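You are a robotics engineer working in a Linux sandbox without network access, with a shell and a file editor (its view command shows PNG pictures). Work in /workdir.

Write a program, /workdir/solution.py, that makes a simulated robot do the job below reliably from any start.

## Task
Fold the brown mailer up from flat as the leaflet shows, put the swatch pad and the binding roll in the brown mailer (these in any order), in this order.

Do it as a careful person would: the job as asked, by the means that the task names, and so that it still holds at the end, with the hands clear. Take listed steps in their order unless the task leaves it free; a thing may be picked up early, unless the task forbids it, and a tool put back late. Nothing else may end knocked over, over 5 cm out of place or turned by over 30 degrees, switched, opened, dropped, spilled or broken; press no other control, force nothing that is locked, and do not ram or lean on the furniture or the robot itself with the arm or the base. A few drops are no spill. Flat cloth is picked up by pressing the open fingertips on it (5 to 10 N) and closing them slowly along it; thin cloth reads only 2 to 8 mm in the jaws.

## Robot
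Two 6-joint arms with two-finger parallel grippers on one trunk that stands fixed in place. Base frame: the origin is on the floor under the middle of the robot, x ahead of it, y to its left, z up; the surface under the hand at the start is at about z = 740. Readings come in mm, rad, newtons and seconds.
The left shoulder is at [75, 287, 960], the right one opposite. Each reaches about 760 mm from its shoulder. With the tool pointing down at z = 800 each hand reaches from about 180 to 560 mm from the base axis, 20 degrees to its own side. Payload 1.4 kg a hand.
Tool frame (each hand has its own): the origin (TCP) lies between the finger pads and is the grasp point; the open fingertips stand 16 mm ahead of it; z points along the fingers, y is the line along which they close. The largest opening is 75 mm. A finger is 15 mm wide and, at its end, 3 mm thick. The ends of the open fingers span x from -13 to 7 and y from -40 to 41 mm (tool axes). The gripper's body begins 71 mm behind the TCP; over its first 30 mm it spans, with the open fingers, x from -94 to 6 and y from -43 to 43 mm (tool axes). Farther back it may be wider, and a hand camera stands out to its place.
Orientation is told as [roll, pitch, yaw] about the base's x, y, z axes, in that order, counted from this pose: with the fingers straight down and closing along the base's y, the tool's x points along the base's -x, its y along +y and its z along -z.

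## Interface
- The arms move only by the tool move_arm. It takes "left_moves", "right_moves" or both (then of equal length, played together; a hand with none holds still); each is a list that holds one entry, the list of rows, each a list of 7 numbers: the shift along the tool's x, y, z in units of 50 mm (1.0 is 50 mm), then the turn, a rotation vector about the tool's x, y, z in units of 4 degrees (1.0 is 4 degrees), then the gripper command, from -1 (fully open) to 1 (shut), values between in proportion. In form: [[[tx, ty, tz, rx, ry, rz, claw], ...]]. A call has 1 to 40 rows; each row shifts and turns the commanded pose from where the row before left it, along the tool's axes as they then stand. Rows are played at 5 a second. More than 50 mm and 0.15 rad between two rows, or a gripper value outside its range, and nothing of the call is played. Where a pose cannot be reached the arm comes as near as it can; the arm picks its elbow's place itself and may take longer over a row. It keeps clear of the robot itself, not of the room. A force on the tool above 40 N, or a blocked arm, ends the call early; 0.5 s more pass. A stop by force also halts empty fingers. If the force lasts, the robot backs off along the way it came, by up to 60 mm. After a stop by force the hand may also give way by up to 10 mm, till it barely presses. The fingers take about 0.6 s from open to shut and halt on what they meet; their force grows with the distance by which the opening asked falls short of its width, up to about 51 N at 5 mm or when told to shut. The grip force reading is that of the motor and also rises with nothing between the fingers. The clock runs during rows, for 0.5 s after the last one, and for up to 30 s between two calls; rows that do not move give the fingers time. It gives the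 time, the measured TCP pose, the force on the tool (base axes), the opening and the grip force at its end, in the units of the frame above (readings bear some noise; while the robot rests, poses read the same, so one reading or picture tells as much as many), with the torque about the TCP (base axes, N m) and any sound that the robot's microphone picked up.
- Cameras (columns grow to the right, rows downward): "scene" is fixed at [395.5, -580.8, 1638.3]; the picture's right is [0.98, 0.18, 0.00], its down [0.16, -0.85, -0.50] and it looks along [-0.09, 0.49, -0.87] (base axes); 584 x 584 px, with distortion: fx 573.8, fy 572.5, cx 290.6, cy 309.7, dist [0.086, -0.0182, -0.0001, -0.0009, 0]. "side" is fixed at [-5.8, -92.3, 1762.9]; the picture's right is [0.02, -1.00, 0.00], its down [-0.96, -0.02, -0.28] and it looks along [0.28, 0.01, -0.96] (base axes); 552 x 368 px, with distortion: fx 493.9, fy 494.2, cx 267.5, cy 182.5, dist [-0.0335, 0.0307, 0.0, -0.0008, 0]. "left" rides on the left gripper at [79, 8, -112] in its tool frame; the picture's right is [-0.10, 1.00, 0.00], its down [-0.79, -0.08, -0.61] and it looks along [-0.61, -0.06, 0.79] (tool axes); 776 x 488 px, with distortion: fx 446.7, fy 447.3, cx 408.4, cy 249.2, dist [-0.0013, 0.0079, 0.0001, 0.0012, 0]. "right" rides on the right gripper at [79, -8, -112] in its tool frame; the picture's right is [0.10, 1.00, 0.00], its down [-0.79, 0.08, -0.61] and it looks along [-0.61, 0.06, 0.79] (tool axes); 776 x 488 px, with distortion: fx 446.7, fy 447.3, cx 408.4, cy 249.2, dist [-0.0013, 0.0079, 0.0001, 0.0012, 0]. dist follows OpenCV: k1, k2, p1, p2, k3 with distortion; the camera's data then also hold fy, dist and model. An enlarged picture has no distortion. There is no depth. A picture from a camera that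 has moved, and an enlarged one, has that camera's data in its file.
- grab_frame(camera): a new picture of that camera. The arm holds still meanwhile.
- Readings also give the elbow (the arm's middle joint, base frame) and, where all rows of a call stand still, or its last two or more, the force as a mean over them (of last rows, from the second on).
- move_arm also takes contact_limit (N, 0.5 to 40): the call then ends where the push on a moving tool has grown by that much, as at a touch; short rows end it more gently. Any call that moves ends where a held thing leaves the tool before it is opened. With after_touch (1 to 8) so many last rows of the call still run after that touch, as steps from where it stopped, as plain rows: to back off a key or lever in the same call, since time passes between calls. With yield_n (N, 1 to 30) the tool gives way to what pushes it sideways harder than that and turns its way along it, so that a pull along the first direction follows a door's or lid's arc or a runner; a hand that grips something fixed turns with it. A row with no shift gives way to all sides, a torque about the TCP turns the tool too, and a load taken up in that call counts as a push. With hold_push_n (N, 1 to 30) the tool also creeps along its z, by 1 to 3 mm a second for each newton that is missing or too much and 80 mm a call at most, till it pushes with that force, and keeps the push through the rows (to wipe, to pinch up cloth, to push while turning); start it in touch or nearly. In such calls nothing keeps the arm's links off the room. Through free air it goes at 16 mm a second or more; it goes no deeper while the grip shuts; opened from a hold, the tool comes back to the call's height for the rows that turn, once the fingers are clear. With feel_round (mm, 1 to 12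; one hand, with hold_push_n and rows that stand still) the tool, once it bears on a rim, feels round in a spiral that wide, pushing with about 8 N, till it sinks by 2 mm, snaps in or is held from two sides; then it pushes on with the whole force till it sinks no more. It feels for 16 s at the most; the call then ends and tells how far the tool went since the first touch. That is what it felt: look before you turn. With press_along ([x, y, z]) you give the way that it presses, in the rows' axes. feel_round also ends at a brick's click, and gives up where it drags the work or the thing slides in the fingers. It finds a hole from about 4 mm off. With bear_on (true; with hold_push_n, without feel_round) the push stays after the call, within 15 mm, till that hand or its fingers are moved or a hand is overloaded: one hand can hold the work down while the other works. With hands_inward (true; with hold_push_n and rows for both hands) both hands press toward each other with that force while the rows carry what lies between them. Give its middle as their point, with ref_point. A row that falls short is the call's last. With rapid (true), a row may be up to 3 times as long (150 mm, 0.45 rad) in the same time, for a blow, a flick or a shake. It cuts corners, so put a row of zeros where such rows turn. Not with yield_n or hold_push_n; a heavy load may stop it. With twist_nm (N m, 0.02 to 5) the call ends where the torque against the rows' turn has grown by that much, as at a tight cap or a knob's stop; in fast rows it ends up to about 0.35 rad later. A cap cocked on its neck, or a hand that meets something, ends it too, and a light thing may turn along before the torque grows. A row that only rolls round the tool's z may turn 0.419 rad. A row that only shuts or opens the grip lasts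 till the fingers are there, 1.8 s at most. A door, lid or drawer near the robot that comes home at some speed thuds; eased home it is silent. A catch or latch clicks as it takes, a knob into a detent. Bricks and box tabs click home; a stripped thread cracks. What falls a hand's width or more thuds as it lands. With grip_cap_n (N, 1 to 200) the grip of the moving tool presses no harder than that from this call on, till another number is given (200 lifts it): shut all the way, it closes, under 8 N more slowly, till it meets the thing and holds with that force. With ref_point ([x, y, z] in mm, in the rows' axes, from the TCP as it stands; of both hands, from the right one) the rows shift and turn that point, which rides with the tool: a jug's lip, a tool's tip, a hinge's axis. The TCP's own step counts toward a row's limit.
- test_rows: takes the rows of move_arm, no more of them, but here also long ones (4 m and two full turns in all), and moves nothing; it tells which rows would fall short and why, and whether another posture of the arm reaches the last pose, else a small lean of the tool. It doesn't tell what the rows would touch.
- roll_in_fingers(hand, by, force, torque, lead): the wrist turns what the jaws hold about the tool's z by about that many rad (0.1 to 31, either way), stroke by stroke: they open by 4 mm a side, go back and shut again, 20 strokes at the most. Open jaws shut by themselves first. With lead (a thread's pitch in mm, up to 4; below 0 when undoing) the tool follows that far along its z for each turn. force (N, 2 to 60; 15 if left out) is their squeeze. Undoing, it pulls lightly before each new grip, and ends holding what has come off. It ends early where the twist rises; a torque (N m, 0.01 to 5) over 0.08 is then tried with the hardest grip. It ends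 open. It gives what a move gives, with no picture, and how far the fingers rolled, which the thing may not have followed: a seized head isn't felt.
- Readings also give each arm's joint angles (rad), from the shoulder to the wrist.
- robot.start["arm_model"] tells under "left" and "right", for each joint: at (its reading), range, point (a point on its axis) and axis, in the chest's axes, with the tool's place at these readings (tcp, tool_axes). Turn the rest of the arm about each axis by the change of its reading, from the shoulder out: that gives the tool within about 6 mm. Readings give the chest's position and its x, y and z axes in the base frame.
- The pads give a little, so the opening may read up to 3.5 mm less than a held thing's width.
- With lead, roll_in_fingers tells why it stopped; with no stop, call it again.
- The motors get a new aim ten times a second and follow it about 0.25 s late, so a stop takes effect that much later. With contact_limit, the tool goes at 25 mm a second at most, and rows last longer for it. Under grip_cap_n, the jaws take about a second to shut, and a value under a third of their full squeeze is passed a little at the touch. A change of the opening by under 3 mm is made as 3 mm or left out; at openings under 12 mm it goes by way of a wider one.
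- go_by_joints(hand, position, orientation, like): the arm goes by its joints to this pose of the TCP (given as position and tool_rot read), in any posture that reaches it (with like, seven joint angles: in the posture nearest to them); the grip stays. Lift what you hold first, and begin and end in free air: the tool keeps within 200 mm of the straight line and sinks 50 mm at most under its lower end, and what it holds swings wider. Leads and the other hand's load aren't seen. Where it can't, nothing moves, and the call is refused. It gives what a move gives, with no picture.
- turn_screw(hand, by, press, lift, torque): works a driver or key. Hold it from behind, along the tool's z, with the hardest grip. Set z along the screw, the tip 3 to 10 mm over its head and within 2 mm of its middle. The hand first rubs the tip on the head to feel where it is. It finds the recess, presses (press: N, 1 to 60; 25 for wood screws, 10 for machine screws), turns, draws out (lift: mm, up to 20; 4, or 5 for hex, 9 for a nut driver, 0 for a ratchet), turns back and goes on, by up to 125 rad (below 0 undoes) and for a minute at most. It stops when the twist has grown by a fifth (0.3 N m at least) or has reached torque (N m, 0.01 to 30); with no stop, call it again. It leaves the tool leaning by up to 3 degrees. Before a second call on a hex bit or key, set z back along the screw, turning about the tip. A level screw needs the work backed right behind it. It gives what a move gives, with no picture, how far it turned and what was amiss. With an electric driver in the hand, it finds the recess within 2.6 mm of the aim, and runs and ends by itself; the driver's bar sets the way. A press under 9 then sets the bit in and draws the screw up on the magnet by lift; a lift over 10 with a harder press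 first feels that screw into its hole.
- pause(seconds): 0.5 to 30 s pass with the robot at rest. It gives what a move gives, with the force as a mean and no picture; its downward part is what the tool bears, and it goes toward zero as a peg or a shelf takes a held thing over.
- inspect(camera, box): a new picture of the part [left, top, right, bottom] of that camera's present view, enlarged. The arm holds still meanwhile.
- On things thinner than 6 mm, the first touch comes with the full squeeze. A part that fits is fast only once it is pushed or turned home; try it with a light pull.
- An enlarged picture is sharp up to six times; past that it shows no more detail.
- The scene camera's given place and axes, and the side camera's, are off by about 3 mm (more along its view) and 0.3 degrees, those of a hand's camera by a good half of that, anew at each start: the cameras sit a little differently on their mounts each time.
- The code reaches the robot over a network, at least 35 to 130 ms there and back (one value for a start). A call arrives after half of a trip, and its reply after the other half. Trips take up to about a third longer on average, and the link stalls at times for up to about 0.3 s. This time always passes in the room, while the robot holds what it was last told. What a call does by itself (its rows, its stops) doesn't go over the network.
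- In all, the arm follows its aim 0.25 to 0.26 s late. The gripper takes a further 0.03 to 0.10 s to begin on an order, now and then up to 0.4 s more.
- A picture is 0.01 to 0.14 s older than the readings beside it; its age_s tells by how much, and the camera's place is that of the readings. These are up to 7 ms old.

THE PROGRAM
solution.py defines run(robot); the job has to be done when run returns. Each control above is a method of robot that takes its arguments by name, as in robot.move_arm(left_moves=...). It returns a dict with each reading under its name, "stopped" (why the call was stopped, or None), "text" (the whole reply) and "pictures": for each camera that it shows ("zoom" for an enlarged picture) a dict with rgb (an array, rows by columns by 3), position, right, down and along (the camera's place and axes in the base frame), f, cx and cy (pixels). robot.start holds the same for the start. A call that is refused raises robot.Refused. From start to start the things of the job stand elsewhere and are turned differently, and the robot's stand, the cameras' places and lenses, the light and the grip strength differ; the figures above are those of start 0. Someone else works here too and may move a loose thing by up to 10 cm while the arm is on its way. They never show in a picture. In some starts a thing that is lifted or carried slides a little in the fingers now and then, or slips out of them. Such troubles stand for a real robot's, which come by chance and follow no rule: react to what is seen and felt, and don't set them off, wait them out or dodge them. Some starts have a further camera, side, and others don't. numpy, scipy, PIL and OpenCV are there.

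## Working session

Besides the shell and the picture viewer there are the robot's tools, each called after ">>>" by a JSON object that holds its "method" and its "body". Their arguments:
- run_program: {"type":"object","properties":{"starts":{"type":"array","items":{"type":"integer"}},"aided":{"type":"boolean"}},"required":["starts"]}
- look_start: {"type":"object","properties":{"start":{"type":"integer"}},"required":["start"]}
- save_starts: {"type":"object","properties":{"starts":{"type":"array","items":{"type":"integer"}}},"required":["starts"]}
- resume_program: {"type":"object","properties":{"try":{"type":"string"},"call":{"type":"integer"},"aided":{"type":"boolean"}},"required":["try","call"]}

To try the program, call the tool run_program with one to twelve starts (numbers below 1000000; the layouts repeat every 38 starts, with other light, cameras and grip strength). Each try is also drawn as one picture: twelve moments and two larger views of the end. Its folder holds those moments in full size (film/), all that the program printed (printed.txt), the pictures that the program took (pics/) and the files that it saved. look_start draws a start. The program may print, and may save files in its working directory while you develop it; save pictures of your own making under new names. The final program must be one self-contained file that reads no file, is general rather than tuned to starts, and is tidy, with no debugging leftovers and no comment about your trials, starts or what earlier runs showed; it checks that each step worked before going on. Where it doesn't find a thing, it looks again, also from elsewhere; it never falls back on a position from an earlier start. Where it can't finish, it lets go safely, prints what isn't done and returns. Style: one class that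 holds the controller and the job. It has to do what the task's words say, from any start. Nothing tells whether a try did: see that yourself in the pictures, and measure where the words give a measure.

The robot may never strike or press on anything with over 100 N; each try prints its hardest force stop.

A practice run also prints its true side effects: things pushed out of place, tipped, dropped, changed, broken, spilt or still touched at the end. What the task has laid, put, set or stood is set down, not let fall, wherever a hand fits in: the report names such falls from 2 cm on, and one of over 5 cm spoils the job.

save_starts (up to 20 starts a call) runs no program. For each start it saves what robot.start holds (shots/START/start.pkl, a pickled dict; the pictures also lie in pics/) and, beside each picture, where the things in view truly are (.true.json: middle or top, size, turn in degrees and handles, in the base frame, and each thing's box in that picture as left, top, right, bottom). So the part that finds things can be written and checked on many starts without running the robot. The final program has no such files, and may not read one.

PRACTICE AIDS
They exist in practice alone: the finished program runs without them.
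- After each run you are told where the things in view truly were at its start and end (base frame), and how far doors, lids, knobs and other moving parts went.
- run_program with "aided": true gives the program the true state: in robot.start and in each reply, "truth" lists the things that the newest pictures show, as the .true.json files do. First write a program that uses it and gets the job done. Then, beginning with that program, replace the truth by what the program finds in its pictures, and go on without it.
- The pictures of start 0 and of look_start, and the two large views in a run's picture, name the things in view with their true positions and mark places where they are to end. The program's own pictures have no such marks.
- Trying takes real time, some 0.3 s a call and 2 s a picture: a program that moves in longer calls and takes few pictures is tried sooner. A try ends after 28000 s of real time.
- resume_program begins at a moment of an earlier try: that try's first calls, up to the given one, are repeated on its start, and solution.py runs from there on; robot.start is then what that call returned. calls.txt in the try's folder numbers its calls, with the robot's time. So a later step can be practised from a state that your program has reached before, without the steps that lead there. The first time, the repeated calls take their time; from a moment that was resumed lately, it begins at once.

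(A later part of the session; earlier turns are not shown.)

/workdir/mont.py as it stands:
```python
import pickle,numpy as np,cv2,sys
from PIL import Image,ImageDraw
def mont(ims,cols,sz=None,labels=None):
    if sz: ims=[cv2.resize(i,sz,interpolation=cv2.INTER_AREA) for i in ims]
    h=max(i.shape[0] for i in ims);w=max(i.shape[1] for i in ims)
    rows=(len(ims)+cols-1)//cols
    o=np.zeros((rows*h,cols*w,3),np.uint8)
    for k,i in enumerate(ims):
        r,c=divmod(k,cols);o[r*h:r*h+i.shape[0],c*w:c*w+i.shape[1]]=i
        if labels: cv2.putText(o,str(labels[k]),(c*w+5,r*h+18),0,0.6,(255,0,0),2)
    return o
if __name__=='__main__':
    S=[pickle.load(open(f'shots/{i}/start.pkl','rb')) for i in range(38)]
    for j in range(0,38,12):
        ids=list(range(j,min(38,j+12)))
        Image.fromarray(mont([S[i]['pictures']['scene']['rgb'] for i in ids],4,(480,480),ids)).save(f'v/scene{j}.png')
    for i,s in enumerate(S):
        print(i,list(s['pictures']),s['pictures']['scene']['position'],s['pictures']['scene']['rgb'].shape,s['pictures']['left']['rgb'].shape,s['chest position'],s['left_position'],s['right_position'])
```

```bash
cd /workdir/src; cat a_head.py a2_eye.py
```

```text
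"""Folds the mailer up from its flat blank and packs the swatch pad and the binding roll.

Lengths are in mm, forces in N and angles in degrees, except for joint angles. Moves are
written in the mailer's frame: u toward the lid, v toward the moving hand's own side, z up.
"""
from collections import namedtuple

import cv2
import numpy as np
from scipy.optimize import least_squares
from scipy.spatial.transform import Rotation

HANDS = ('left', 'right')
SIDE = {'left': 1, 'right': -1}
TABLE = 740.0
CARD = 2.8
JAWS = 75.0
UP = np.array([0.0, 0.0, 1.0])
TIP = (0, 0, 16)
FINGERS_DOWN = np.diag([-1.0, 1.0, -1.0])

# The arm: link lengths, joint ranges, joint stiffness (N m / rad) and the links' give (mm / N).
UPPER_ARM, FOREARM, FOREARM_KINK, WRIST = 264.0, 252.2, 0.2408, 74.0
WRIST_TO_TCP = np.array([43.8, 0.0, 166.4])
JOINT_MIN = np.array([-2.58, -1.53, 0.035, -1.535, -1.535, -2.059])
JOINT_MAX = np.array([2.58, 2.05, 3.05, 1.535, 1.535, 2.059])
STIFFNESS = np.array([300.0, 330.0, 400.0, 17.0, 15.0, 9.0])
GIVE = 0.12

# The likely size of each error of an arm: joint zeros, sag and play of the joints,
# turn and shift of the arm's foot, turn and shift of the hand's camera.
ARM_ERRORS = np.r_[[2.5] * 6, 1e-3, 0.05, 0.1, 0.5, 0.5, 0.1, [1e-3] * 3, 0.3, 0.2, 0.2,
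                   [0.4] * 3, 6, 6, 5, [0.2] * 3, 1.5, 1.5, 2]

# One waypoint: the tool point `ref` goes to `point`, and the tool pushes there with `push`.
Step = namedtuple('Step', 'point turn opening push ref speed rows',
                  defaults=(None, None, (0, 0, 0), TIP, 30, 1))
Panel = namedtuple('Panel', 'parent hinge axis corners')
View = namedtuple('View', 'position axes focal centre dist colour card table')
Edges = namedtuple('Edges', 'chosen flat pixels across')
Fit = namedtuple('Fit', 'view pose angles edges pose_doubt angle_doubt')


class Trouble(Exception):
    """A step did not work."""


def vec(*values):
    return np.array(values, float)


def spin(vector):
    """The rotation matrix of a rotation vector in degrees."""
    return cv2.Rodrigues(np.radians(np.asarray(vector, float)))[0]


def spin_of(matrix):
    return Rotation.from_matrix(matrix).as_rotvec(degrees=True)


def tool(yaw, roll=0, lean=0):
    """Fingers down, then leaned toward the camera, rolled toward the +y finger and yawed."""
    return spin((0, 0, yaw)) @ spin((-roll, 0, 0)) @ spin((0, -lean, 0)) @ FINGERS_DOWN


def blend(x, table):
    """Interpolates the rows of a table whose first column is x."""
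    table = np.array(table, float)
    return np.array([np.interp(x, table[:, 0], column) for column in table[:, 1:].T])


def inside(corners, points):
    """Which points lie in a convex polygon."""
    edges = np.roll(corners, -1, 0) - corners
    sides = (edges[:, 0] * (points[..., None, 1] - corners[:, 1])
             - edges[:, 1] * (points[..., None, 0] - corners[:, 0]))
    return (sides >= 0).all(-1) | (sides <= 0).all(-1)


def mailer_panels():
    """The panels of the flat blank, each with the hinge that joins it to its parent."""
    def across(*half):
        return np.array(half + tuple((u, -v) for u, v in half[::-1]), float)

    panels = {
        'floor': Panel(None, None, None, across((-64, 103.3), (64, 103.3))),
        'front': Panel('floor', (-64, 0), (0, 1), across((-122, 101.4), (-64, 101.4))),
        'back': Panel('floor', (64, 0), (0, -1), across((64, 101.4), (122, 101.4))),
        'lid': Panel('back', (122, 0), (0, -1), across((122, 93), (247, 93))),
        'tuck': Panel('lid', (247, 0), (0, -1),
                      across((247, 88), (278, 88), (288, 85), (295.5, 77), (299, 65)))}
    ear = [(67, 100), (120, 100), (117.7, 135), (104, 161), (70, 161), (67, 157)]
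    wing = [(126, 92), (129, 104), (138, 117), (155, 129.5), (178, 142), (223, 142), (240, 92)]
    for hand, s in SIDE.items():
        for name, parent, hinge, corners in (
                ('front ear', 'front', 100, [(-u, v) for u, v in ear]),
                ('back ear', 'back', 100, ear),
                ('wing', 'lid', 92, wing),
                ('outer', 'floor', 103.3,
                 [(-65.4, 103.3), (65.4, 103.3), (65.4, 161.3), (-65.4, 161.3)]),
                ('top', f'{hand} outer', 161.3,
                 [(-65.4, 161.3), (65.4, 161.3), (62, 168), (-62, 168)]),
                ('inner', f'{hand} top', 168, [(-62, 168), (62, 168), (58.7, 225), (-58.7, 225)]),
                ('back tab', f'{hand} inner', 225,
                 [(22, 225), (47, 225), (45.5, 228), (23.5, 228)]),
                ('front tab', f'{hand} inner', 225,
                 [(-22, 225), (-47, 225), (-45.5, 228), (-23.5, 228)])):
            panels[f'{hand} {name}'] = Panel(parent, (0, s * hinge), (s, 0),
                                             np.array(corners) * (1.0, s))
    return panels


PANELS = mailer_panels()


def fold(angles):
    """Each panel's turn and shift from the flat blank, for the given crease angles."""
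    frames = {'floor': (np.eye(3), np.zeros(3))}
    for name, panel in list(PANELS.items())[1:]:
        turn = spin(vec(*panel.axis, 0) * angles.get(name, 0))
        hinge = vec(*panel.hinge, CARD / 2)
        parent_turn, parent_shift = frames[panel.parent]
        frames[name] = parent_turn @ turn, parent_shift + parent_turn @ (hinge - turn @ hinge)
    return frames


def touch(names, angles, spot, turn):
    """Where the tip is when the shut fingers bear on the panels' outside, over a flat spot."""
    back = np.arange(66.0)
    half = np.interp(back, (0, 10, 25, 45, 65), (2.5, 4, 7, 14, 22))
    finger = np.vstack([np.c_[x, y, -back] for x in (5.5 + 0 * back, -6 - back)
                        for y in (half, -half)])
    panel_turn, panel_shift = fold(angles)[names[0]]
    finger = finger @ turn.T @ panel_turn + (*spot, 0)
    over = np.any([inside(PANELS[name].corners, finger) for name in names], 0)
    return panel_turn @ (*spot, -finger[over, 2].max()) + panel_shift


def card_edges():
    """Points along every panel's rim: the panel's number, the flat point, the outward normal."""
    found = []
    for number, panel in enumerate(PANELS.values()):
        for a, b in zip(panel.corners, np.roll(panel.corners, -1, 0)):
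            length = np.linalg.norm(b - a)
            normal = vec(a[1] - b[1], b[0] - a[0]) / length
            normal *= np.sign(normal @ (a - panel.corners.mean(0)))
            for along in np.arange(3, length - 2, 5):
                found.append((number, *(a + (b - a) * along / length), CARD / 2, *normal, 0))
    found = np.array(found)
    return found[:, 0].astype(int), found[:, 1:4], found[:, 4:]


EDGE_PANEL, EDGE_POINT, EDGE_NORMAL = card_edges()


def placed(pose, angles):
    """All panels' turns and shifts in the base frame, for a mailer at x, y and yaw."""
    turns, shifts = (np.array(part) for part in zip(*fold(angles).values()))
    yaw = spin((0, 0, pose[2]))
    return yaw @ turns, shifts @ yaw.T + (pose[0], pose[1], TABLE)


def view_of(picture):
    """A picture with its camera, and with what in it has the colour of card or of the table."""
    red, green, blue = cv2.split(cv2.GaussianBlur(picture['rgb'].astype(np.float32), (0, 0), 0.8))
    chroma = (red - blue) / (red + blue + 10)
    card = (chroma > 0.1) & (green > 0.62 * red) & (green < 0.92 * red)
    table = (chroma < -0.1) & (green > 0.62 * blue)
    return View(vec(*picture['position']),
                np.array([picture['right'], picture['down'], picture['along']], float),
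                vec(picture['f'], picture.get('fy', picture['f'])),
                vec(picture['cx'], picture['cy']), picture.get('dist', np.zeros(5)),
                cv2.merge([red, green, blue]), card.astype(np.float32), table.astype(np.float32))


def project(view, points):
    """The pixels of points; those far outside the field of view get a pixel off the picture."""
    local = (points - view.position) @ view.axes.T
    flat = local[..., :2] / np.maximum(local[..., 2:], 1)
    x, y = flat[..., 0], flat[..., 1]
    k1, k2, p1, p2, k3 = view.dist
    r2 = np.minimum(x * x + y * y, 2)
    bulge = 1 + r2 * (k1 + r2 * (k2 + r2 * k3))
    bent = np.stack([x * bulge + 2 * p1 * x * y + p2 * (r2 + 2 * x * x),
                     y * bulge + 2 * p2 * x * y + p1 * (r2 + 2 * y * y)], -1)
    return np.where(r2[..., None] < 2, bent, flat) * view.focal + view.centre


def sample(image, pixels):
    """The image's values at these pixels, 0 off the picture."""
    spots = np.clip(pixels, -9, 9999).astype(np.float32).reshape(-1, 2)
    padded = np.resize(spots, (len(spots) // 1000 + 1, 1000, 2))
    values = cv2.remap(image, padded, None, cv2.INTER_LINEAR)
    return values.reshape(-1, *image.shape[2:])[:len(spots)].reshape(*pixels.shape[:-1],
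                                                                    *image.shape[2:])


def first_hit(eye, points, turns, shifts):
    """How far along the ray from the eye through each point (1 at the point) card is met."""
    nearest = np.full(len(points), np.inf)
    for panel, turn, shift in zip(PANELS.values(), turns, shifts):
        start, rays = (eye - shift) @ turn, (points - eye) @ turn
        far = (CARD / 2 - start[2]) / np.where(abs(rays[:, 2]) > 1e-9, rays[:, 2], 1e-9)
        met = (far > 0) & inside(panel.corners, start + far[:, None] * rays)
        nearest = np.where(met, np.minimum(nearest, far), nearest)
    return nearest


def outline(view, pose, angles):
    """The rim points that form the card's outline: their numbers, and their flat points."""
    turns, shifts = placed(pose, angles)
    turn, shift = turns[EDGE_PANEL], shifts[EDGE_PANEL]
    eye = np.einsum('ni,nij->nj', view.position - shift, turn) - EDGE_POINT
    rim_shows = (eye * EDGE_NORMAL).sum(1) > 0
    flat = EDGE_POINT + np.outer(np.sign(eye[:, 2]) * np.where(rim_shows, -1, 1), UP * CARD / 2)
    clear = np.all([np.isinf(first_hit(view.position, np.einsum(
        'nij,nj->ni', turn, EDGE_POINT + out * EDGE_NORMAL) + shift, turns, shifts))
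        for out in (1.5, 5)], 0)
    broadside = abs(eye[:, 2]) > 0.1 * np.linalg.norm(eye, axis=1)
    chosen = np.flatnonzero(clear & broadside)
    return chosen, flat[chosen]


def carried(pose, angles, chosen, flat):
    """Flat points of the chosen rim points' panels, in the base frame."""
    turns, shifts = placed(pose, angles)
    return np.einsum('nij,nj->ni', turns[EDGE_PANEL[chosen]], flat) + shifts[EDGE_PANEL[chosen]]


def find_edges(view, pose, angles, reach):
    """Seeks the step from card to table across the expected outline, `reach` pixels each way."""
    chosen, flat = outline(view, pose, angles)
    normals = EDGE_NORMAL[chosen]
    at, out, along = (project(view, carried(pose, angles, chosen, flat + step))
                      for step in (0, normals, np.cross(normals, UP)))
    across = (along - at)[:, ::-1] * (1, -1)
    across *= (np.sign(((out - at) * across).sum(1))
               / (np.linalg.norm(across, axis=1) + 1e-9))[:, None]
    offsets = np.arange(-reach - 3, reach + 3.1, 0.5)
    line = at[:, None] + across[:, None] * offsets[:, None]
    warmth = sample(view.colour[..., 0] - view.colour[..., 2], line)
    drop = ((warmth[:, 4:-8] - warmth[:, 8:-4]) * sample(view.card, line[:, :-12])
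            * sample(view.table, line[:, 12:]))
    best = np.clip(drop.argmax(1), 1, drop.shape[1] - 2)
    before, peak, after = (drop[np.arange(len(at)), best + k] for k in (-1, 0, 1))
    finer = np.clip((before - after) / (2 * (before - 2 * peak + after) - 1e-6), -1, 1)
    pixels = at + across * (offsets[6:-6][best] + finer / 2)[:, None]
    seen = peak > 12
    return Edges(chosen[seen], flat[seen], pixels[seen], across[seen])


def misfit(view, pose, angles, edges):
    """How many pixels each found edge lies from where this mailer would have it."""
    at = project(view, carried(pose, angles, edges.chosen, edges.flat))
    return ((at - edges.pixels) * edges.across).sum(1)


def nudged(view, change):
    """The view with its camera turned (degrees) and shifted (mm) a little."""
    return view._replace(axes=spin(change[:3]) @ view.axes, position=view.position + change[3:])


def align(view, pose, angles, camera_doubt, pose_doubt, angle_doubt, reaches):
    """Fits camera, pose and crease angles to the edges in a view, each within its doubt."""
    names = list(angle_doubt)
    doubt = np.r_[np.repeat(camera_doubt, 3), np.repeat(pose_doubt, (2, 1)),
                  list(angle_doubt.values())]

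    def unpack(x):
        x = x * doubt
        return (nudged(view, x[:6]), pose + x[6:9],
                {**angles, **{name: angles.get(name, 0) + d for name, d in zip(names, x[9:])}})

    x = np.zeros(len(doubt))
    for reach in reaches:
        edges = find_edges(*unpack(x), reach)
        for _ in range(3):
            off = misfit(*unpack(x), edges)
            slopes = np.array([misfit(*unpack(x + 0.01 * step), edges) - off
                               for step in np.eye(len(x))]) / 0.01
            weighted = slopes / (1 + (5 * off / reach) ** 2) / reach
            x = x - np.linalg.solve(weighted @ slopes.T + np.eye(len(x)), weighted @ off + x)
    good = abs(misfit(*unpack(x), edges)) < 1.5
    spread = doubt * np.sqrt(np.diag(np.linalg.inv(weighted @ slopes.T + np.eye(len(x)))))
    return Fit(*unpack(x), Edges(*(part[good] for part in edges)), spread[6:9],
               dict(zip(names, spread[9:])))


def outline_scores(view, pose, angles, turns, shifts):
    """For rigid moves of the mailer, the share of its outline that parts card from table."""
    chosen, flat = (part[::3] for part in outline(view, pose, angles))
    pairs = np.array([carried(pose, angles, chosen, flat + out * EDGE_NORMAL[chosen])
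                      for out in (-9, 9)])
    sign = cv2.GaussianBlur(view.card - view.table, (0, 0), 2)
    scores = []
    for first in range(0, len(turns), 2000):
        moved = (pairs @ turns[first:first + 2000, None].swapaxes(-1, -2)
                 + shifts[first:first + 2000, None, None])
        inner, outer = sample(sign, project(view, moved)).swapaxes(0, 1)
        scores.append((np.minimum(inner, -outer) + (inner - outer) / 4).mean(1) / 1.5)
    return np.concatenate(scores)


def lattice(*spans):
    """All combinations of values, each from minus to plus its span in the given steps."""
    axes = [np.arange(-(span // step), span // step + 1) * step for span, step in spans]
    return np.stack(np.meshgrid(*axes), -1).reshape(-1, len(spans)).astype(float)


def seek_mailer(view, pose, angles, far, turned):
    """The best pose of the mailer within that far and that many degrees, with its score."""
    for moves in (lattice((far, 14), (far, 14), (turned, 5)), lattice((9, 3), (9, 3), (3, 1))):
        turns = Rotation.from_euler('z', moves[:, 2:], degrees=True).as_matrix()
        centre = vec(pose[0], pose[1], 0)
        scores = outline_scores(view, pose, angles, turns,
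                                centre - turns @ centre + moves * (1, 1, 0))
        pose = pose + moves[scores.argmax()]
    return pose, scores.max()


def seek_camera(view, pose):
    """The view with its camera turned so that it best shows the flat blank at this pose."""
    for moves in (lattice((7.5, 1.5), (7.5, 1.5), (6, 3)), lattice((1, 0.5), (1, 0.5), (2, 1))):
        turns = view.axes.T @ Rotation.from_rotvec(moves, degrees=True).as_matrix() @ view.axes
        scores = outline_scores(view, pose, {}, turns, view.position - turns @ view.position)
        view = view._replace(axes=view.axes @ turns[scores.argmax()])
    return view
```

```bash
cd /workdir/src; cat b_arm.py c_see.py
```

```text
class MailerJob:
    """The controller of both arms and the job that they do."""

    def __init__(self, robot):
        self.robot = robot
        self.reading = robot.start
        self.errors = {hand: np.zeros(len(ARM_ERRORS)) for hand in HANDS}
        self.order, self.aim, self.push = {}, {}, {}
        self.opening = {hand: JAWS for hand in HANDS}
        self.pose = np.zeros(3)
        self.angles = {}
        self.clicks = 0
        for hand in HANDS:
            self.take_stock(hand)

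    # ---- Kinematics

    @staticmethod
    def shoulder(hand):
        return vec(60, 300 * SIDE[hand], 960)

    def forward(self, hand, q):
        """The TCP's place and turn, and a point on each joint's axis with that axis."""
        heading = spin((0, 0, np.degrees(q[0])))
        out, across = heading[:, 0], heading[:, 1]
        shoulder = self.shoulder(hand) + 20 * out
        elbow = shoulder + UPPER_ARM * (np.sin(q[1]) * out + np.cos(q[1]) * UP)
        bend = q[1] + q[2] - FOREARM_KINK
        wrist = elbow + FOREARM * (np.sin(bend) * out + np.cos(bend) * UP)
        pitched = heading @ spin((0, np.degrees(q[1:4].sum()) - 90, 0))
        flange = wrist + WRIST * pitched[:, 0]
        turn = (pitched @ spin((0, 0, np.degrees(q[4]))) @ spin((-np.degrees(q[5]), 0, 0))
                @ spin((0, 90, 0)))
        points = np.array([self.shoulder(hand), shoulder, elbow, wrist, flange, flange])
        axes = np.array([UP, across, across, across, pitched[:, 2], -turn[:, 2]])
        return flange + turn @ WRIST_TO_TCP, turn, points, axes

    def inverse(self, hand, place, turn):
        """The joint angles of a pose, and how far (mm) it lies inside the arm's reach."""
        flange = place - turn @ WRIST_TO_TCP - self.shoulder(hand)
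        heading = np.arctan2(flange[1], flange[0])
        out = vec(np.cos(heading), np.sin(heading), 0)
        across = vec(-out[1], out[0], 0)
        pitch = np.arctan2(-turn[2, 2], turn[:, 2] @ out)
        ahead = np.cos(pitch) * out - np.sin(pitch) * UP
        above = np.sin(pitch) * out + np.cos(pitch) * UP
        wrist = flange - WRIST * ahead - 20 * out
        span = np.linalg.norm(wrist)
        bend = np.arccos(np.clip((span ** 2 - UPPER_ARM ** 2 - FOREARM ** 2)
                                 / (2 * UPPER_ARM * FOREARM), -1, 1))
        lift = (np.arctan2(wrist @ out, wrist[2])
                - np.arctan2(FOREARM * np.sin(bend), UPPER_ARM + FOREARM * np.cos(bend)))
        elbow = bend + FOREARM_KINK
        q = vec(heading, lift, elbow, pitch - lift - elbow + np.pi / 2,
                np.arcsin(np.clip(turn[:, 2] @ across, -1, 1)),
                np.arctan2(-turn[:, 1] @ above, -turn[:, 0] @ above))
        room = 200 * np.minimum(q - JOINT_MIN, JOINT_MAX - q).min()
        return q, min(room, UPPER_ARM + FOREARM - span)

    def posture(self, hand, place, turn):
        """The joint angles of a pose, and the torque of the arm's weight on each joint."""
        q = self.inverse(hand, place, turn)[0]
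        _, _, points, axes = self.forward(hand, q)
        load = np.zeros(6)
        for centre, mass, joints in ((points[2], 1.0, 2), (points[3], 0.8, 3), (points[4], 0.4, 4),
                                     (place + turn @ (-44, 0, -120), 1.0, 6)):
            arm = centre - points[:joints]
            load[:joints] += 9.81e-3 * mass * (axes[:joints, 1] * arm[:, 0]
                                               - axes[:joints, 0] * arm[:, 1])
        return q, load

    def corrected(self, hand, posture, errors):
        """Where the tool truly is when the motors read this posture."""
        q, load = posture
        off = errors[:6] + errors[6:12] * load + errors[12:18] * np.tanh(load / 0.05)
        place, turn, _, _ = self.forward(hand, q + np.radians(off))
        foot, tilt = self.shoulder(hand), spin(errors[18:21])
        return foot + tilt @ (place - foot) + errors[21:24], tilt @ turn

    def order_for(self, hand, place, turn, push, lever):
        """The pose to order so that the soft arm truly gets there and pushes with that force."""
        order_place, order_turn = place + GIVE * push, turn
        for _ in range(3):
            posture = self.posture(hand, order_place, order_turn)
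            got_place, got_turn = self.corrected(hand, posture, self.errors[hand])
            order_place = order_place + place + GIVE * push - got_place
            order_turn = turn @ got_turn.T @ order_turn
        q, room = self.inverse(hand, order_place, order_turn)
        if room < 0:
            raise Trouble(f'the {hand} hand cannot reach {place.round()}')
        tcp, _, points, axes = self.forward(hand, q)
        torques = (np.cross(tcp + lever - points, push) * axes).sum(1) / 1000
        return self.forward(hand, np.clip(q + torques / STIFFNESS, JOINT_MIN, JOINT_MAX))[:2]

    # ---- Readings

    def read_pose(self, hand):
        turn = Rotation.from_euler('xyz', self.reading[f'{hand}_tool_rot']).as_matrix()
        return vec(*self.reading[f'{hand}_position']), turn @ FINGERS_DOWN

    def true_pose(self, hand):
        place, turn = self.corrected(hand, self.posture(hand, *self.read_pose(hand)),
                                     self.errors[hand])
        return place - GIVE * self.push[hand], turn

    def take_stock(self, hand):
        """Plans the hand's next move from where it stands now."""
        self.push[hand] = np.zeros(3)
        self.order[hand] = self.read_pose(hand)
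        self.aim[hand] = self.true_pose(hand)

    def frame(self, hand, pose=None):
        """The origin and axes of the mailer's frame, and the mirror for this hand's side."""
        x, y, yaw = self.pose if pose is None else pose
        mirror = np.diag([1.0, SIDE[hand], 1.0])
        return vec(x, y, TABLE), spin((0, 0, yaw)) @ mirror, mirror

    def tip(self, hand, ref=TIP):
        """Where a point of the tool is in the mailer's frame."""
        origin, axes, mirror = self.frame(hand)
        place, turn = self.true_pose(hand)
        return (place + turn @ mirror @ ref - origin) @ axes

    def width(self, hand):
        return self.reading[f'{hand}_grip_width']

    # ---- Moves

    def target(self, hand, step, pose=None):
        """The TCP's place and turn in the base frame at a step."""
        origin, axes, mirror = self.frame(hand, pose)
        turn = self.aim[hand][1] if step.turn is None else axes @ step.turn @ mirror
        return origin + axes @ step.point - turn @ mirror @ step.ref, turn

    def room(self, hand, steps, pose=None):
        """How far (mm) the worst of these steps lies inside the arm's reach."""
        return min(self.inverse(hand, *self.target(hand, step, pose))[1] for step in steps)

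    def row(self, hand, place, turn, opening, push, lever):
        """The rows of move_arm that take the hand to this aim."""
        last_place, last_turn = self.order[hand]
        goal_place, goal_turn = self.order_for(hand, place, turn, push, lever)
        shift, swing = (goal_place - last_place) @ last_turn, spin_of(last_turn.T @ goal_turn)
        count = int(max(np.linalg.norm(shift) / 49, np.linalg.norm(swing) / 8.5)) + 1
        claw = float(np.clip(1 - 2 * opening / JAWS, -1, 1))
        self.order[hand], self.aim[hand] = (goal_place, goal_turn), (place, turn)
        self.opening[hand], self.push[hand] = opening, push
        return [[*(shift @ spin(swing * k / count) / count / 50), *(swing / count / 4), claw]
                for k in range(count)]

    def straight(self, hand, steps):
        """The rows that go through the steps on straight lines."""
        _, axes, mirror = self.frame(hand)
        rows = []
        for step in steps:
            ref = mirror @ step.ref
            (place, turn), opening, push = self.aim[hand], self.opening[hand], self.push[hand]
            goal_place, goal_turn = self.target(hand, step)
            start = place + turn @ ref
            shift, swing = goal_place + goal_turn @ ref - start, spin_of(turn.T @ goal_turn)
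            spread = 0 if step.opening is None else step.opening - opening
            extra = axes @ step.push - push
            count = int(np.ceil(max(step.rows, np.linalg.norm(shift) / step.speed,
                                    np.linalg.norm(swing) / 7, np.linalg.norm(extra) / 8)))
            for part in np.arange(1, count + 1) / count:
                now = turn @ spin(swing * part)
                rows += self.row(hand, start + shift * part - now @ ref, now,
                                 opening + spread * part, push + extra * part, now @ ref)
        return rows

    def play(self, rows, **options):
        """Plays each hand's rows; a hand with fewer of them waits for the other."""
        count = max(len(some) for some in rows.values())
        for first in range(0, count, 40):
            moves = {}
            for hand, some in rows.items():
                some = some + [[0] * 6 + some[-1][6:]] * (count - len(some))
                moves[f'{hand}_moves'] = [np.array(some[first:first + 40], float).tolist()]
            self.reading = self.robot.move_arm(**moves, **options)
            self.clicks += str(self.reading.get('heard', '')).count('click')
            short = [key for key in self.reading if 'out of reach' in key]
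            if self.reading['stopped'] or short:
                for hand in rows:
                    self.take_stock(hand)
                raise Trouble(f"a move ended early ({self.reading['stopped'] or short[0]})")

    def move(self, hand, *steps, **options):
        self.play({hand: self.straight(hand, steps)}, **options)

    def swing(self, hand, step):
        """The rows that turn the joints evenly to a step, through free air."""
        start = self.inverse(hand, *self.aim[hand])[0]
        goal = self.inverse(hand, *self.target(hand, step))[0]
        path = [self.forward(hand, q)[:2] for q in np.linspace(start, goal, 9)]
        length = sum(max(np.linalg.norm(b[0] - a[0]) / 42,
                         np.linalg.norm(spin_of(a[1].T @ b[1])) / 7.5)
                     for a, b in zip(path, path[1:]))
        opening = self.opening[hand] if step.opening is None else step.opening
        still = np.zeros(3)
        return [row for q in np.linspace(start, goal, int(length) + 2)[1:]
                for row in self.row(hand, *self.forward(hand, q)[:2], opening, still, still)]

    def travel(self, hand, *steps):
        self.play({hand: [row for step in steps for row in self.swing(hand, step)]})

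    def wait(self, seconds):
        self.reading = self.robot.pause(seconds=seconds)

    # ---- Seeing

    def shoot(self, hand):
        """A picture of the hand's camera, with the arm's posture and the camera's mount."""
        self.reading = self.robot.grab_frame(camera=hand)
        view = view_of(self.reading['pictures'][hand])
        place, turn = self.read_pose(hand)
        mount = view._replace(position=(view.position - place) @ turn, axes=view.axes @ turn)
        return self.posture(hand, place, turn), mount

    def sight(self, hand, shot, errors=None):
        """The view of a shot, from where the camera truly was."""
        errors = self.errors[hand] if errors is None else errors
        place, turn = self.corrected(hand, shot[0], errors)
        mount = nudged(shot[1], errors[24:])
        return mount._replace(position=place + turn @ mount.position, axes=mount.axes @ turn.T)

    def within_reach(self, hand, step):
        """The step, drawn lower or toward the hand's own side as far as its reach asks."""
        for back in range(0, 300, 20):
            for height in (step.point[2], min(step.point[2], 130)):
                nearer = step._replace(point=vec(step.point[0], step.point[1] + back, height))
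                if self.room(hand, [nearer]) > 20:
                    return nearer
        return None

    def find_blank(self):
        """The blank's rough pose: from the fixed cameras if they show it, else from the hands."""
        def best_of(pictures):
            return max((seek_mailer(view_of(picture), vec(360, 100, 0), {}, 230, 60)
                        for picture in pictures), key=lambda found: found[1])

        pose, score = best_of(picture for name, picture in self.robot.start['pictures'].items()
                              if name not in HANDS)
        for v in (260, 120):
            if score > 0.25:
                break
            self.pose = vec(360, 0, 0)
            self.play({hand: self.swing(hand, Step((-60, v, 230), tool(-35))) for hand in HANDS})
            pose, score = best_of(self.robot.grab_frame(camera=name)['pictures'][name]
                                  for name in ('scene', *HANDS))
        if score < 0.15:
            raise Trouble('the flat mailer is not to be seen')
        return pose

    def survey(self):
        """Views the blank from many postures, to learn its pose and both arms' errors."""
        blank = self.find_blank()
        self.pose = vec(max(blank[0], 380), blank[1], np.clip(blank[2], 5, 15))
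        shots = []
        for point, turn in (((-30, 150, 190), (0, 0, -10)), ((0, 110, 110), (0, -15, 20)),
                            ((-10, 150, 100), (0, 30, 10)), ((40, 130, 120), (40, 45, -10)),
                            ((0, 140, 170), (35, 0, -10)), ((10, 110, 130), (-10, 20, 25)),
                            ((-10, 140, 150), (-45, 0, 0)), ((-40, 130, 100), (-75, -15, 25)),
                            ((0, 130, 120), (-95, -45, 5)), ((40, 150, 110), (-90, 20, -5)),
                            ((20, 170, 190), (-85, 0, -15))):
            steps = {hand: self.within_reach(hand, Step(point, tool(*turn))) for hand in HANDS}
            steps = {hand: step for hand, step in steps.items() if step}
            if steps:
                self.play({hand: self.swing(hand, step) for hand, step in steps.items()})
                shots += [(hand, self.shoot(hand)) for hand in steps]
        fits = [align(seek_camera(self.sight(hand, shot), blank), blank, {}, (3, 15), (0, 0), {},
                      (20, 12, 6, 3)) for hand, shot in shots]
        blank = self.calibrate(blank, shots, [fit.edges for fit in fits])
        edges = [find_edges(self.sight(hand, shot), blank, {}, 5) for hand, shot in shots]
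        self.pose = self.calibrate(blank, shots, edges)
        return [self.sight(hand, shot) for hand, shot in shots]

    def calibrate(self, blank, shots, edges):
        """Fits both arms' errors and the blank's pose to the edges found in the shots."""
        used = [(hand, shot, found) for (hand, shot), found in zip(shots, edges)
                if len(found.chosen) > 50]
        if min(sum(hand == each for each, _, _ in used) for hand in HANDS) < 5:
            raise Trouble('the hands do not see enough of the blank')
        doubt = np.r_[20, 20, 3, ARM_ERRORS, ARM_ERRORS]

        def unpack(x):
            return blank + (x * doubt)[:3], dict(zip(HANDS, np.split((x * doubt)[3:], 2)))

        def misses(x):
            pose, errors = unpack(x)
            return 0.3 * np.concatenate([x] + [
                misfit(self.sight(hand, shot, errors[hand]), pose, {}, found)
                for hand, shot, found in used])

        start = np.r_[0, 0, 0, self.errors['left'], self.errors['right']] / doubt
        result = least_squares(misses, start, loss='soft_l1', f_scale=0.3, max_nfev=15)
        if np.median(abs(result.fun[len(doubt):])) > 0.3 * 2.5:
            raise Trouble('the pictures of the blank do not agree')
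        pose, self.errors = unpack(result.x)
        for hand in HANDS:
            self.aim[hand] = self.true_pose(hand)
        return pose

    def look(self, hand, *creases):
        shot = self.shoot(hand)
```

```bash
cd /workdir/src; cat d_job.py harness.py exp.py; cat ../n.sh ../sh.py
```

```text
    # ---- Holding the mailer down

    def hold(self, hand, spot, turn):
        """Pins the mailer's floor to the table with the shut fingers."""
        point, turn = vec(*spot, CARD + 2), tool(*turn)
        self.travel(hand, Step(point + (-30, 10, 85), turn, 0))
        self.look(hand)
        self.move(hand, Step(point + 6 * UP),
                  Step(point, speed=3), Step(point, push=-24 * UP, rows=4))
        self.pinned = point, turn

    def unhold(self, hand):
        point, turn = self.pinned
        self.move(hand, Step(point, rows=4), Step(point + 8 * UP, speed=5),
                  Step(point + (-30, 10, 85)))

    def park(self, hand):
        self.travel(hand, self.within_reach(hand, Step((-60, 230, 170), tool(-30, 0, 10))))

    # ---- Front and back wall

    def crease_wall(self, hand, wall):
        """Breaks a wall's crease: one finger stands on the blank, the other lifts the rim."""
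        s, v, span = (1, 112, 69) if wall == 'back' else (-1, 65, 69)
        anchor = vec(s * (49 if wall == 'back' else 51.5), v, CARD)

        def step(height, roll, opening, gap, push=(0, 0, 0), **more):
            return Step(anchor + height * UP, tool(-90, -s * roll), opening, push,
                        (0, -s * gap / 2, 16), **more)

        self.travel(hand, step(90, -2, JAWS, JAWS))
        self.look(hand)
        self.move(hand, step(10, -2, JAWS, JAWS), step(0, -2, JAWS, JAWS, speed=4),
                  step(0, -2, JAWS, JAWS, -26 * UP))
        self.note('down')
        self.move(hand, step(0, -2, span - 18, span, -26 * UP), grip_cap_n=14)
        self.note('shut')
        for roll in (10, 20, 30):
            self.move(hand, step(0, roll, span - 18, span, (-4 * s, 0, -26), rows=3))
            self.note(f'roll{roll}')
        self.wait(5)
        self.note('held')
        gap = min(self.width(hand) + 8, JAWS)
        self.move(hand, step(0, 30, gap, gap, -6 * UP, rows=2), step(0, 0, JAWS, JAWS, -3 * UP),
                  step(90, 0, JAWS, JAWS))
        self.angles[wall] = 14
        self.look(hand, wall)

    def overfold(self, hand, wall, spot, turn, goal):
        """Presses a wall over to the goal and keeps it there till its crease has set."""
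        s = 1 if wall == 'back' else -1
        point = touch([wall], {wall: goal}, spot, turn)
        normal = fold({wall: goal})[wall][0][:, 2]
        force = 14.0
        for _ in range(7):
            self.move(hand, Step(point, turn, push=force * normal, speed=4, rows=3))
            self.wait(1.5)
            short = (point - self.tip(hand)) @ normal
            self.note(f'over f{force:.0f} short{short:.1f}')
            force = np.clip(force + 2 * short, 5, 30)

    def raise_back_wall(self):
        hand = 'left'
        sweep = [(14, 40, 54, 3), (70, 18, 51, 13)]
        under, press, press_turn = vec(176, 122), vec(110, 60), vec(-65, 0, 17)
        panels = ['back', 'lid', 'left wing']

        def on_wing(angle, push=2):
            turn = tool(*blend(angle, sweep))
            point = touch(panels, {'back': angle}, under, turn)
            normal = fold({'back': angle})['back'][0][:, 2]
            return Step(np.maximum(point, (-99, 0, 4)), turn, 0, push * normal, speed=12)

        def to_wall(part):
            turn = tool(*blend(part, [(0, *sweep[1][1:]), (1, *press_turn)]))
            return Step(touch(panels, {'back': 130}, under + (press - under) * part, turn), turn,
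                        push=3 * fold({'back': 130})['back'][0][:, 2], speed=12)

        self.hold('right', (-30, 55), (-100, -50, 8))
        turn = tool(*sweep[0][1:])
        self.travel(hand, Step((165, 190, 90), turn, 0))
        self.look(hand, 'back')
        self.move(hand, Step((178, 165, 12)), Step((181, 152, 4), speed=8), Step((181, 122, 4), speed=8))
        self.note('under')
        for angles in ((25, 30), (40, 50), (60, 70), (80, 90), (100, 110), (120, 130)):
            self.move(hand, *map(on_wing, angles))
            self.note(f'sweep{angles[-1]}')
        for part in (.25, .5, .75, 1):
            self.move(hand, to_wall(part))
            self.note(f'slide{part}')
        self.overfold(hand, 'back', press, tool(*press_turn), 150)
        self.move(hand, *map(to_wall, (1, .75, .5, .25)), *(on_wing(angle, 0) for angle in range(130, 70, -10)))
        self.note('back')
        self.move(hand, Step((130, 185, 110)))
        self.angles.update({'back': 88, 'left back ear': -25, 'right back ear': -25})
        self.travel(hand, Step((0, 210, 150), tool(-30, 10, 15)))
        self.look(hand, 'back')
        self.unhold('right')

    def raise_front_wall(self):
        hand, turn, spot = 'right', tool(-90, -20, 31), (-110, 67)

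        def on_wall(angle, push=3):
            point = touch(['front'], {'front': angle}, spot, turn)
            return Step(np.maximum(point, (-999, 0, 5)), turn, 0,
                        push * fold({'front': angle})['front'][0][:, 2], speed=10)

        self.travel(hand, Step((-135, 110, 110), turn, 0))
        self.hold('left', (29, 16), (-8, 10, 43))
        self.look(hand, 'front')
        self.move(hand, Step((-135, 67, 30)), Step((-132, 67, 5), speed=8))
        self.note('behind')
        for angles in ((30, 40), (50, 60, 70), (80, 90, 100), (110, 120, 130)):
            self.move(hand, *map(on_wall, angles))
            self.note(f'push{angles[-1]}')
        self.overfold(hand, 'front', spot, turn, 150)
        self.move(hand, *(on_wall(angle, 0) for angle in range(140, 60, -10)), Step((-95, 90, 100)))
        self.angles.update({'front': 88, 'left front ear': -25, 'right front ear': -25})
        self.look(hand, 'front')

    # ---- Ears

    def fold_ear(self, hand, wall):
        ear, s = f'left {wall} ear', 1 if wall == 'back' else -1
        # Ear angle, the tool's yaw, roll and lean, the finger's distance from the ear's crease.
        table = ([(-44, 77, 47, -19, 52), (0, 41, 43, 9, 52), (30, 16, 40, 28, 45), (60, 19, 39, 31, 38),
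                  (156, 28, 36, 39, 38)] if wall == 'back' else
                 [(-55, -79, -14, 17, 42), (156, -88, 2, 43, 38)])

        def on_ear(angle, push=2):
            *turn, radius = blend(angle, table)
            turn, angles = tool(*turn), {wall: self.angles[wall], ear: angle}
            return Step(touch([ear], angles, (s * 102, 100 + radius), turn), turn, 0,
                        push * fold(angles)[ear][0][:, 2], speed=14)

        start = on_ear(-44, 0)
        self.travel(hand, start._replace(point=start.point + ((0, 55, 50) if s > 0 else (0, 10, 55))))
        self.look(hand)
        self.move(hand, start._replace(point=start.point + ((0, 25, 5) if s > 0 else (0, 0, 25))), start)
        self.note('behind')
        for angles in ((-30, -15, 0), (15, 30, 45, 60), (75, 90, 105, 120), (135, 148, 158)):
            self.move(hand, *map(on_ear, angles))
            self.note(f'ear{angles[-1]}')
        self.wait(12)
        self.note('held')
        end = on_ear(72, 0)
        self.move(hand, *(on_ear(angle, 0) for angle in (145, 130, 115, 100, 85)), end,
                  Step(end.point + (-10, 35, 70)))
        self.angles[f'{hand} {wall} ear'] = 91
        self.look(hand, f'{hand} {wall} ear')

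    # ---- Side walls

    def roll_side(self, hand):
        for lean in range(14, 52, 3):
            u = -15 + (lean - 14) / 2
            if self.room(hand, [Step((u, 92, 66), tool(0, 0, lean)), Step((u, 92, 10), tool(0, 0, lean)),
                                Step((u, 66, 66), tool(0, 0, lean))]) > 15:
                break
        low = 5.5 * np.sin(np.radians(lean))

        def step(v, z, roll, opening, finger=0, push=(0, 0), **more):
            return Step((u, v, z + low), tool(0, roll, lean), opening, (0, *push),
                        (0, finger * opening / 2, 16), **more)

        def on_inner(outer, top, inner, along, roll, push=2):
            turn, angles = tool(0, roll, lean), {'left outer': outer, 'left top': top, 'left inner': inner}
            point = touch(['left inner', 'left top'], angles, (u, 168 + along), turn)
            return Step(np.maximum(point, (-99, 0, 2.5 + low)), turn, 0, push * fold(angles)['left inner'][0][:, 2], speed=9)

        self.travel(hand, step(225, 90, 20, JAWS, 1))
        self.look(hand)
        self.move(hand, step(231, 10, 20, JAWS, 1), step(231, .8, 20, JAWS, 1, (0, -3), speed=3),
                  step(225, .8, 20, JAWS, 1, (-6, -1), speed=2))
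        self.note(f'lean{lean} rim')
        for angle in (10, 25, 35, 45):
            c, s = np.cos(np.radians(angle)), np.sin(np.radians(angle))
            self.move(hand, step(164 + 60 * c, 1 + 60 * s, 20, JAWS, 1, (-6 * c - 2 * s, 2 * c - 6 * s), speed=6))
            self.note(f'lift{angle}')
        self.wait(2)
        self.move(hand, step(228, 35, 20, JAWS, 1, speed=8), step(240, 40, 50, 0, 0, rows=6))
        self.angles[f'{hand} inner'] = 12
        self.look(hand, f'{hand} inner')
        self.move(hand, step(232, 2.5, 50, 0, speed=10))
        for v in (215, 200, 185):
            self.move(hand, step(v, 2.5, 50, 0, 0, (-3, 0), speed=6))
            self.note(f'wedge{v}')
        for state in ((15, 3, 24, 16, 50), (30, 4, 24, 18, 48), (50, 4, 24, 20, 44), (70, 4, 24, 22, 40), (90, 5, 26, 25, 32),
                      (92, 25, 32, 28, 24), (92, 50, 36, 30, 12), (92, 54, 38, 30, 0)):
            self.move(hand, on_inner(*state))
            self.note(f'{state}')
        self.move(hand, step(64, 64, 0, 0, -1), step(64, 64, 0, 60, -1, rows=8))
        self.note('open')
        for v, z, opening in ((62, 54, 58), (62, 42, 54), (68, 32, 46), (78, 22, 34), (88, 13, 23)):
            self.move(hand, step(v, z, 0, opening, -1, speed=6))
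            self.note(f'{v},{z}')
        self.move(hand, step(99, 11, 0, 0, rows=3), grip_cap_n=200)
        self.note('pinch')
        self.move(hand, step(100, 4, 0, 0, 0, (0, -8), rows=4))
        self.note('slide')
        self.move(hand, step(100, 8, 0, 30, rows=2), step(100, 78, 0, 30), step(100, 70, 0, 3, rows=3))
        self.note('above')
        for force in (5, 12, 20):
            self.move(hand, step(99.5, 60, 0, 3, 0, (0, -force), speed=4, rows=2))
            self.note(f'press{force}')
        self.move(hand, step(99.5, 62, 0, 3), step(130, 130, 10, 3))
        self.angles.update({f'{hand} {part}': 90 for part in ('outer', 'top', 'inner')})
        self.look(hand)

    def stages(self):
        def walls1():
            self.park('right')
            self.crease_wall('left', 'back')
            self.crease_wall('left', 'front')
            self.park('left')

        def ears_r():
            self.travel('right', Step((-40, 200, 130), tool(-20, 20, 15)))
            self.fold_ear('right', 'back')
            self.fold_ear('right', 'front')

        def ears_l():
            self.park('right')
            self.unhold('left')
            self.park('left')
            self.hold('right', (17, 45), (-4, 21, 37))
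            self.fold_ear('left', 'back')
            self.fold_ear('left', 'front')

        def side_r():
            self.park('left')
            self.unhold('right')
            self.park('right')
            self.hold('left', (1, 25), (2, 16, 29))
            self.roll_side('right')

        return [self.survey, walls1, self.raise_back_wall, self.raise_front_wall, ears_r, ears_l,
                lambda: self.roll_side('left'), side_r]

    def note(self, text):
        pass


import pickle, glob, builtins, time, traceback, os
np.set_printoptions(precision=1,suppress=True,linewidth=200)
def print(*a):
    with open('notes.txt','a') as f: builtins.print(*a,file=f)
TN={'tuck flap':'tuck','front wall':'front','back wall':'back','lid':'lid'}
for _s in HANDS:
    for _n,_k in [('outer wall','outer'),('wall top','top'),('inner wall','inner'),('front ear','front ear'),('back ear','back ear'),('lid wing','wing')]: TN[f'{_s} {_n}']=f'{_s} {_k}'
MID={'floor':(0,0),'back':(92.9,0),'front':(-92.9,0),'lid':(184.3,0)}
for _s,_k in SIDE.items(): MID.update({_s+' back ear':(91.8,128.4*_k),_s+' front ear':(-91.8,128.4*_k),_s+' inner':(0,196.4*_k),_s+' outer':(0,132.4*_k),_s+' top':(0,164.8*_k),_s+' wing':(186.1,113.4*_k)})
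def short(n): return n if ' ' not in n else n[0].upper()+''.join(w[0] for w in n.split()[1:])
def truth_of(truth):
    C={};an={}
    for t in truth or []:
        if t['name'].startswith('brown'):
            n=TN.get(t['name'][13:],'floor');C[n]=t['centre']
            if 'now' in t: an[n]=t['now']
            if n=='floor': fl=t
    return C,an
class Spy:
    def __init__(s,robot): s.r=robot;s.start=robot.start;s.angles={};s.C={};s.T={};s.feed(robot.start)
    def feed(s,r):
        if r.get('truth'):
            s.C,an=truth_of(r['truth']);s.angles.update(an);s.T.update({t['name']:t for t in r['truth']})
        return r
    def pose(s):
        F=fold(s.angles);ks=[k for k in MID if k in s.C]
        if len(ks)<3: return None
        a=np.array([(F[k][0]@vec(*MID[k],1.4)+F[k][1])[:2] for k in ks]);b=np.array([s.C[k][:2] for k in ks]);a0,b0=a-a.mean(0),b-b.mean(0)
        y=np.degrees(np.arctan2((a0[:,0]*b0[:,1]-a0[:,1]*b0[:,0]).sum(),(a0*b0).sum()))
        return np.r_[b.mean(0)-spin((0,0,y))[:2,:2]@a.mean(0),y]
    def __getattr__(s,n):
        f=getattr(s.r,n);return (lambda **k:s.feed(f(**k))) if callable(f) else f
class Dev(MailerJob):
    gauge=None;use_truth=False
    def __init__(s,robot):
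        super().__init__(Spy(robot));s.log=[];s.states={};s.hand='left';s.seen={}
    KEEP=('robot','reading','log','states','seen')
    def checkpoint(s,i):
        s.states[i]=dict({k:pickle.loads(pickle.dumps(v)) for k,v in s.__dict__.items() if k not in s.KEEP},_spy=(dict(s.robot.angles),dict(s.robot.T)),_clock=s.reading['clock'],_pos=[s.read_pose(h)[0] for h in HANDS])
        pickle.dump(s.states,open('states.pkl','wb'));print(f'== stage {i} at {s.reading["clock"]:.1f}')
    def restore(s):
        for f in sorted(glob.glob('/workdir/runs/*/states.pkl'))[::-1]:
            S=pickle.load(open(f,'rb'))
            for i,d in sorted(S.items())[::-1]:
                if abs(d['_clock']-s.reading['clock'])<2.5 and sum(np.linalg.norm(p-s.read_pose(h)[0]) for p,h in zip(d['_pos'],HANDS))<3:
                    s.__dict__.update({k:v for k,v in d.items() if k[0]!='_'});s.robot.angles={**d['_spy'][0],**s.robot.angles};s.robot.T={**d['_spy'][1],**s.robot.T}
                    s.states={k:v for k,v in S.items() if k<i};print('resumed',f,i);return i
        raise SystemExit('no state')
    def shoot(s,hand):
        shot=super().shoot(hand);p=s.reading['pictures'][hand];v=s.sight(hand,shot)
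        s.log.append(dict(cam=hand,pic=p,tag=f"{s.reading['clock']:.0f}",posture=shot[0],mount=shot[1][:2],view=v[:2],pose=s.pose.copy(),angles=dict(s.angles),tpose=s.tpose(),tangles=dict(s.robot.angles),T=dict(s.robot.T),clock=s.reading['clock'],reading={k:v for k,v in s.reading.items() if k not in('pictures','text','truth')}))
        return shot
    def tpose(s):
        t=s.robot.pose()
        return t if t is None or s.gauge is None else t+s.gauge
    def play(s,rows,**k):
        s.hand=list(rows)[0];super().play(rows,**k)
    def survey(s):
        t=time.process_time();r=super().survey();tp=s.robot.pose()
        if tp is not None: s.gauge=s.pose-tp
        print('survey',s.pose,'gauge',s.gauge,'cpu',round(time.process_time()-t));return r
    def note(s,text):
        h=s.hand;_,ax,_=s.frame(h);an=s.robot.angles;tp=s.tpose()
        ch=' '.join(f'{short(k)}={v:.0f}' for k,v in an.items() if abs(v-s.seen.get(k,0))>=1.5);s.seen.update({k:v for k,v in an.items() if abs(v-s.seen.get(k,0))>=1.5})
        mv='' if tp is None or np.abs((tp-s.pose)/(1.5,1.5,.7)).max()<1 else f'M{tp-s.pose}'
        err=(s.true_pose(h)[0]+s.true_pose(h)[1]@TIP-s.aim[h][0]-s.aim[h][1]@TIP)@ax
        f=lambda a:','.join(f'{x:.0f}' for x in a)
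        print(f"[{s.reading['clock']:.0f}] {text}: {h[0]}({f(s.tip(h))}) e({f(err)}) F({f(vec(*s.reading[h+'_wrist_force'])@ax)}) g{s.width(h):.0f}/{s.reading[h+'_finger_force']:.0f} {ch} {mv} {s.reading.get('heard','')}".replace('-0,','0,').replace('-0)','0)'))
    def look(s,hand,*creases,**k):
        if not s.use_truth: r=super().look(hand,*creases,**k);s.hand=hand;s.note('look');return r
        s.shoot(hand);s.hand=hand;s.note(f'look{len(s.log)-1}');tp=s.tpose();s.log[-1]['creases']=creases
        if tp is not None: s.pose=tp
        for c in creases: s.angles[c]=s.robot.angles[c]
def run(robot):
    j=Dev(robot);first=j.restore() if robot.start['clock']>0 else 0
    try:
        setup(j)
        for i,st in enumerate(j.stages()):
            if first<=i<=LAST: j.checkpoint(i);st()
        j.checkpoint(min(LAST+1,i+1))
    except Exception: print(traceback.format_exc()[-700:])
    pickle.dump(j.log,open('log.pkl','wb'))
LAST=2
def setup(j): j.use_truth=True
#!/bin/bash
d=$(ls -d /workdir/runs/* | sort -V | tail -1); [ -n "$1" ] && d=$(ls -d /workdir/runs/$1_*); echo $d; cut -c1-${W:-250} $d/notes.txt
import sys,glob,pickle
from mont import *
def last(): return sorted(glob.glob('runs/*'),key=lambda s:int(s.split('/')[1].split('_')[0]))[-1]
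import os
if __name__=="__main__":
    os.path.exists("v/a.png") and os.remove("v/a.png")
    import argparse
    p=argparse.ArgumentParser();p.add_argument('-r',default=None);p.add_argument('-c',default='');p.add_argument('-i',default=':');p.add_argument('-n',type=int,default=4);p.add_argument('-w',type=int,default=400)
    a=p.parse_args();d=glob.glob(f'runs/{int(a.r):03d}_*')[0] if a.r else last()
    L=pickle.load(open(d+'/log.pkl','rb'))
    ids=[i for i,x in enumerate(L) if not a.c or x['cam'] in a.c.split(',')]
    if ':' in a.i: ids=ids[slice(*[int(x) if x else None for x in a.i.split(':')])]
    else: ids=[int(x) for x in a.i.split(',')]
    ims=[L[i]['pic']['rgb'] for i in ids]
    ims=[cv2.resize(m,(a.w,int(a.w*m.shape[0]/m.shape[1])),interpolation=cv2.INTER_AREA) for m in ims]
    Image.fromarray(mont(ims,a.n,None,[f"{i} {L[i].get('tag','')}" for i in ids])).save('v/a.png');print(d,ids)
```

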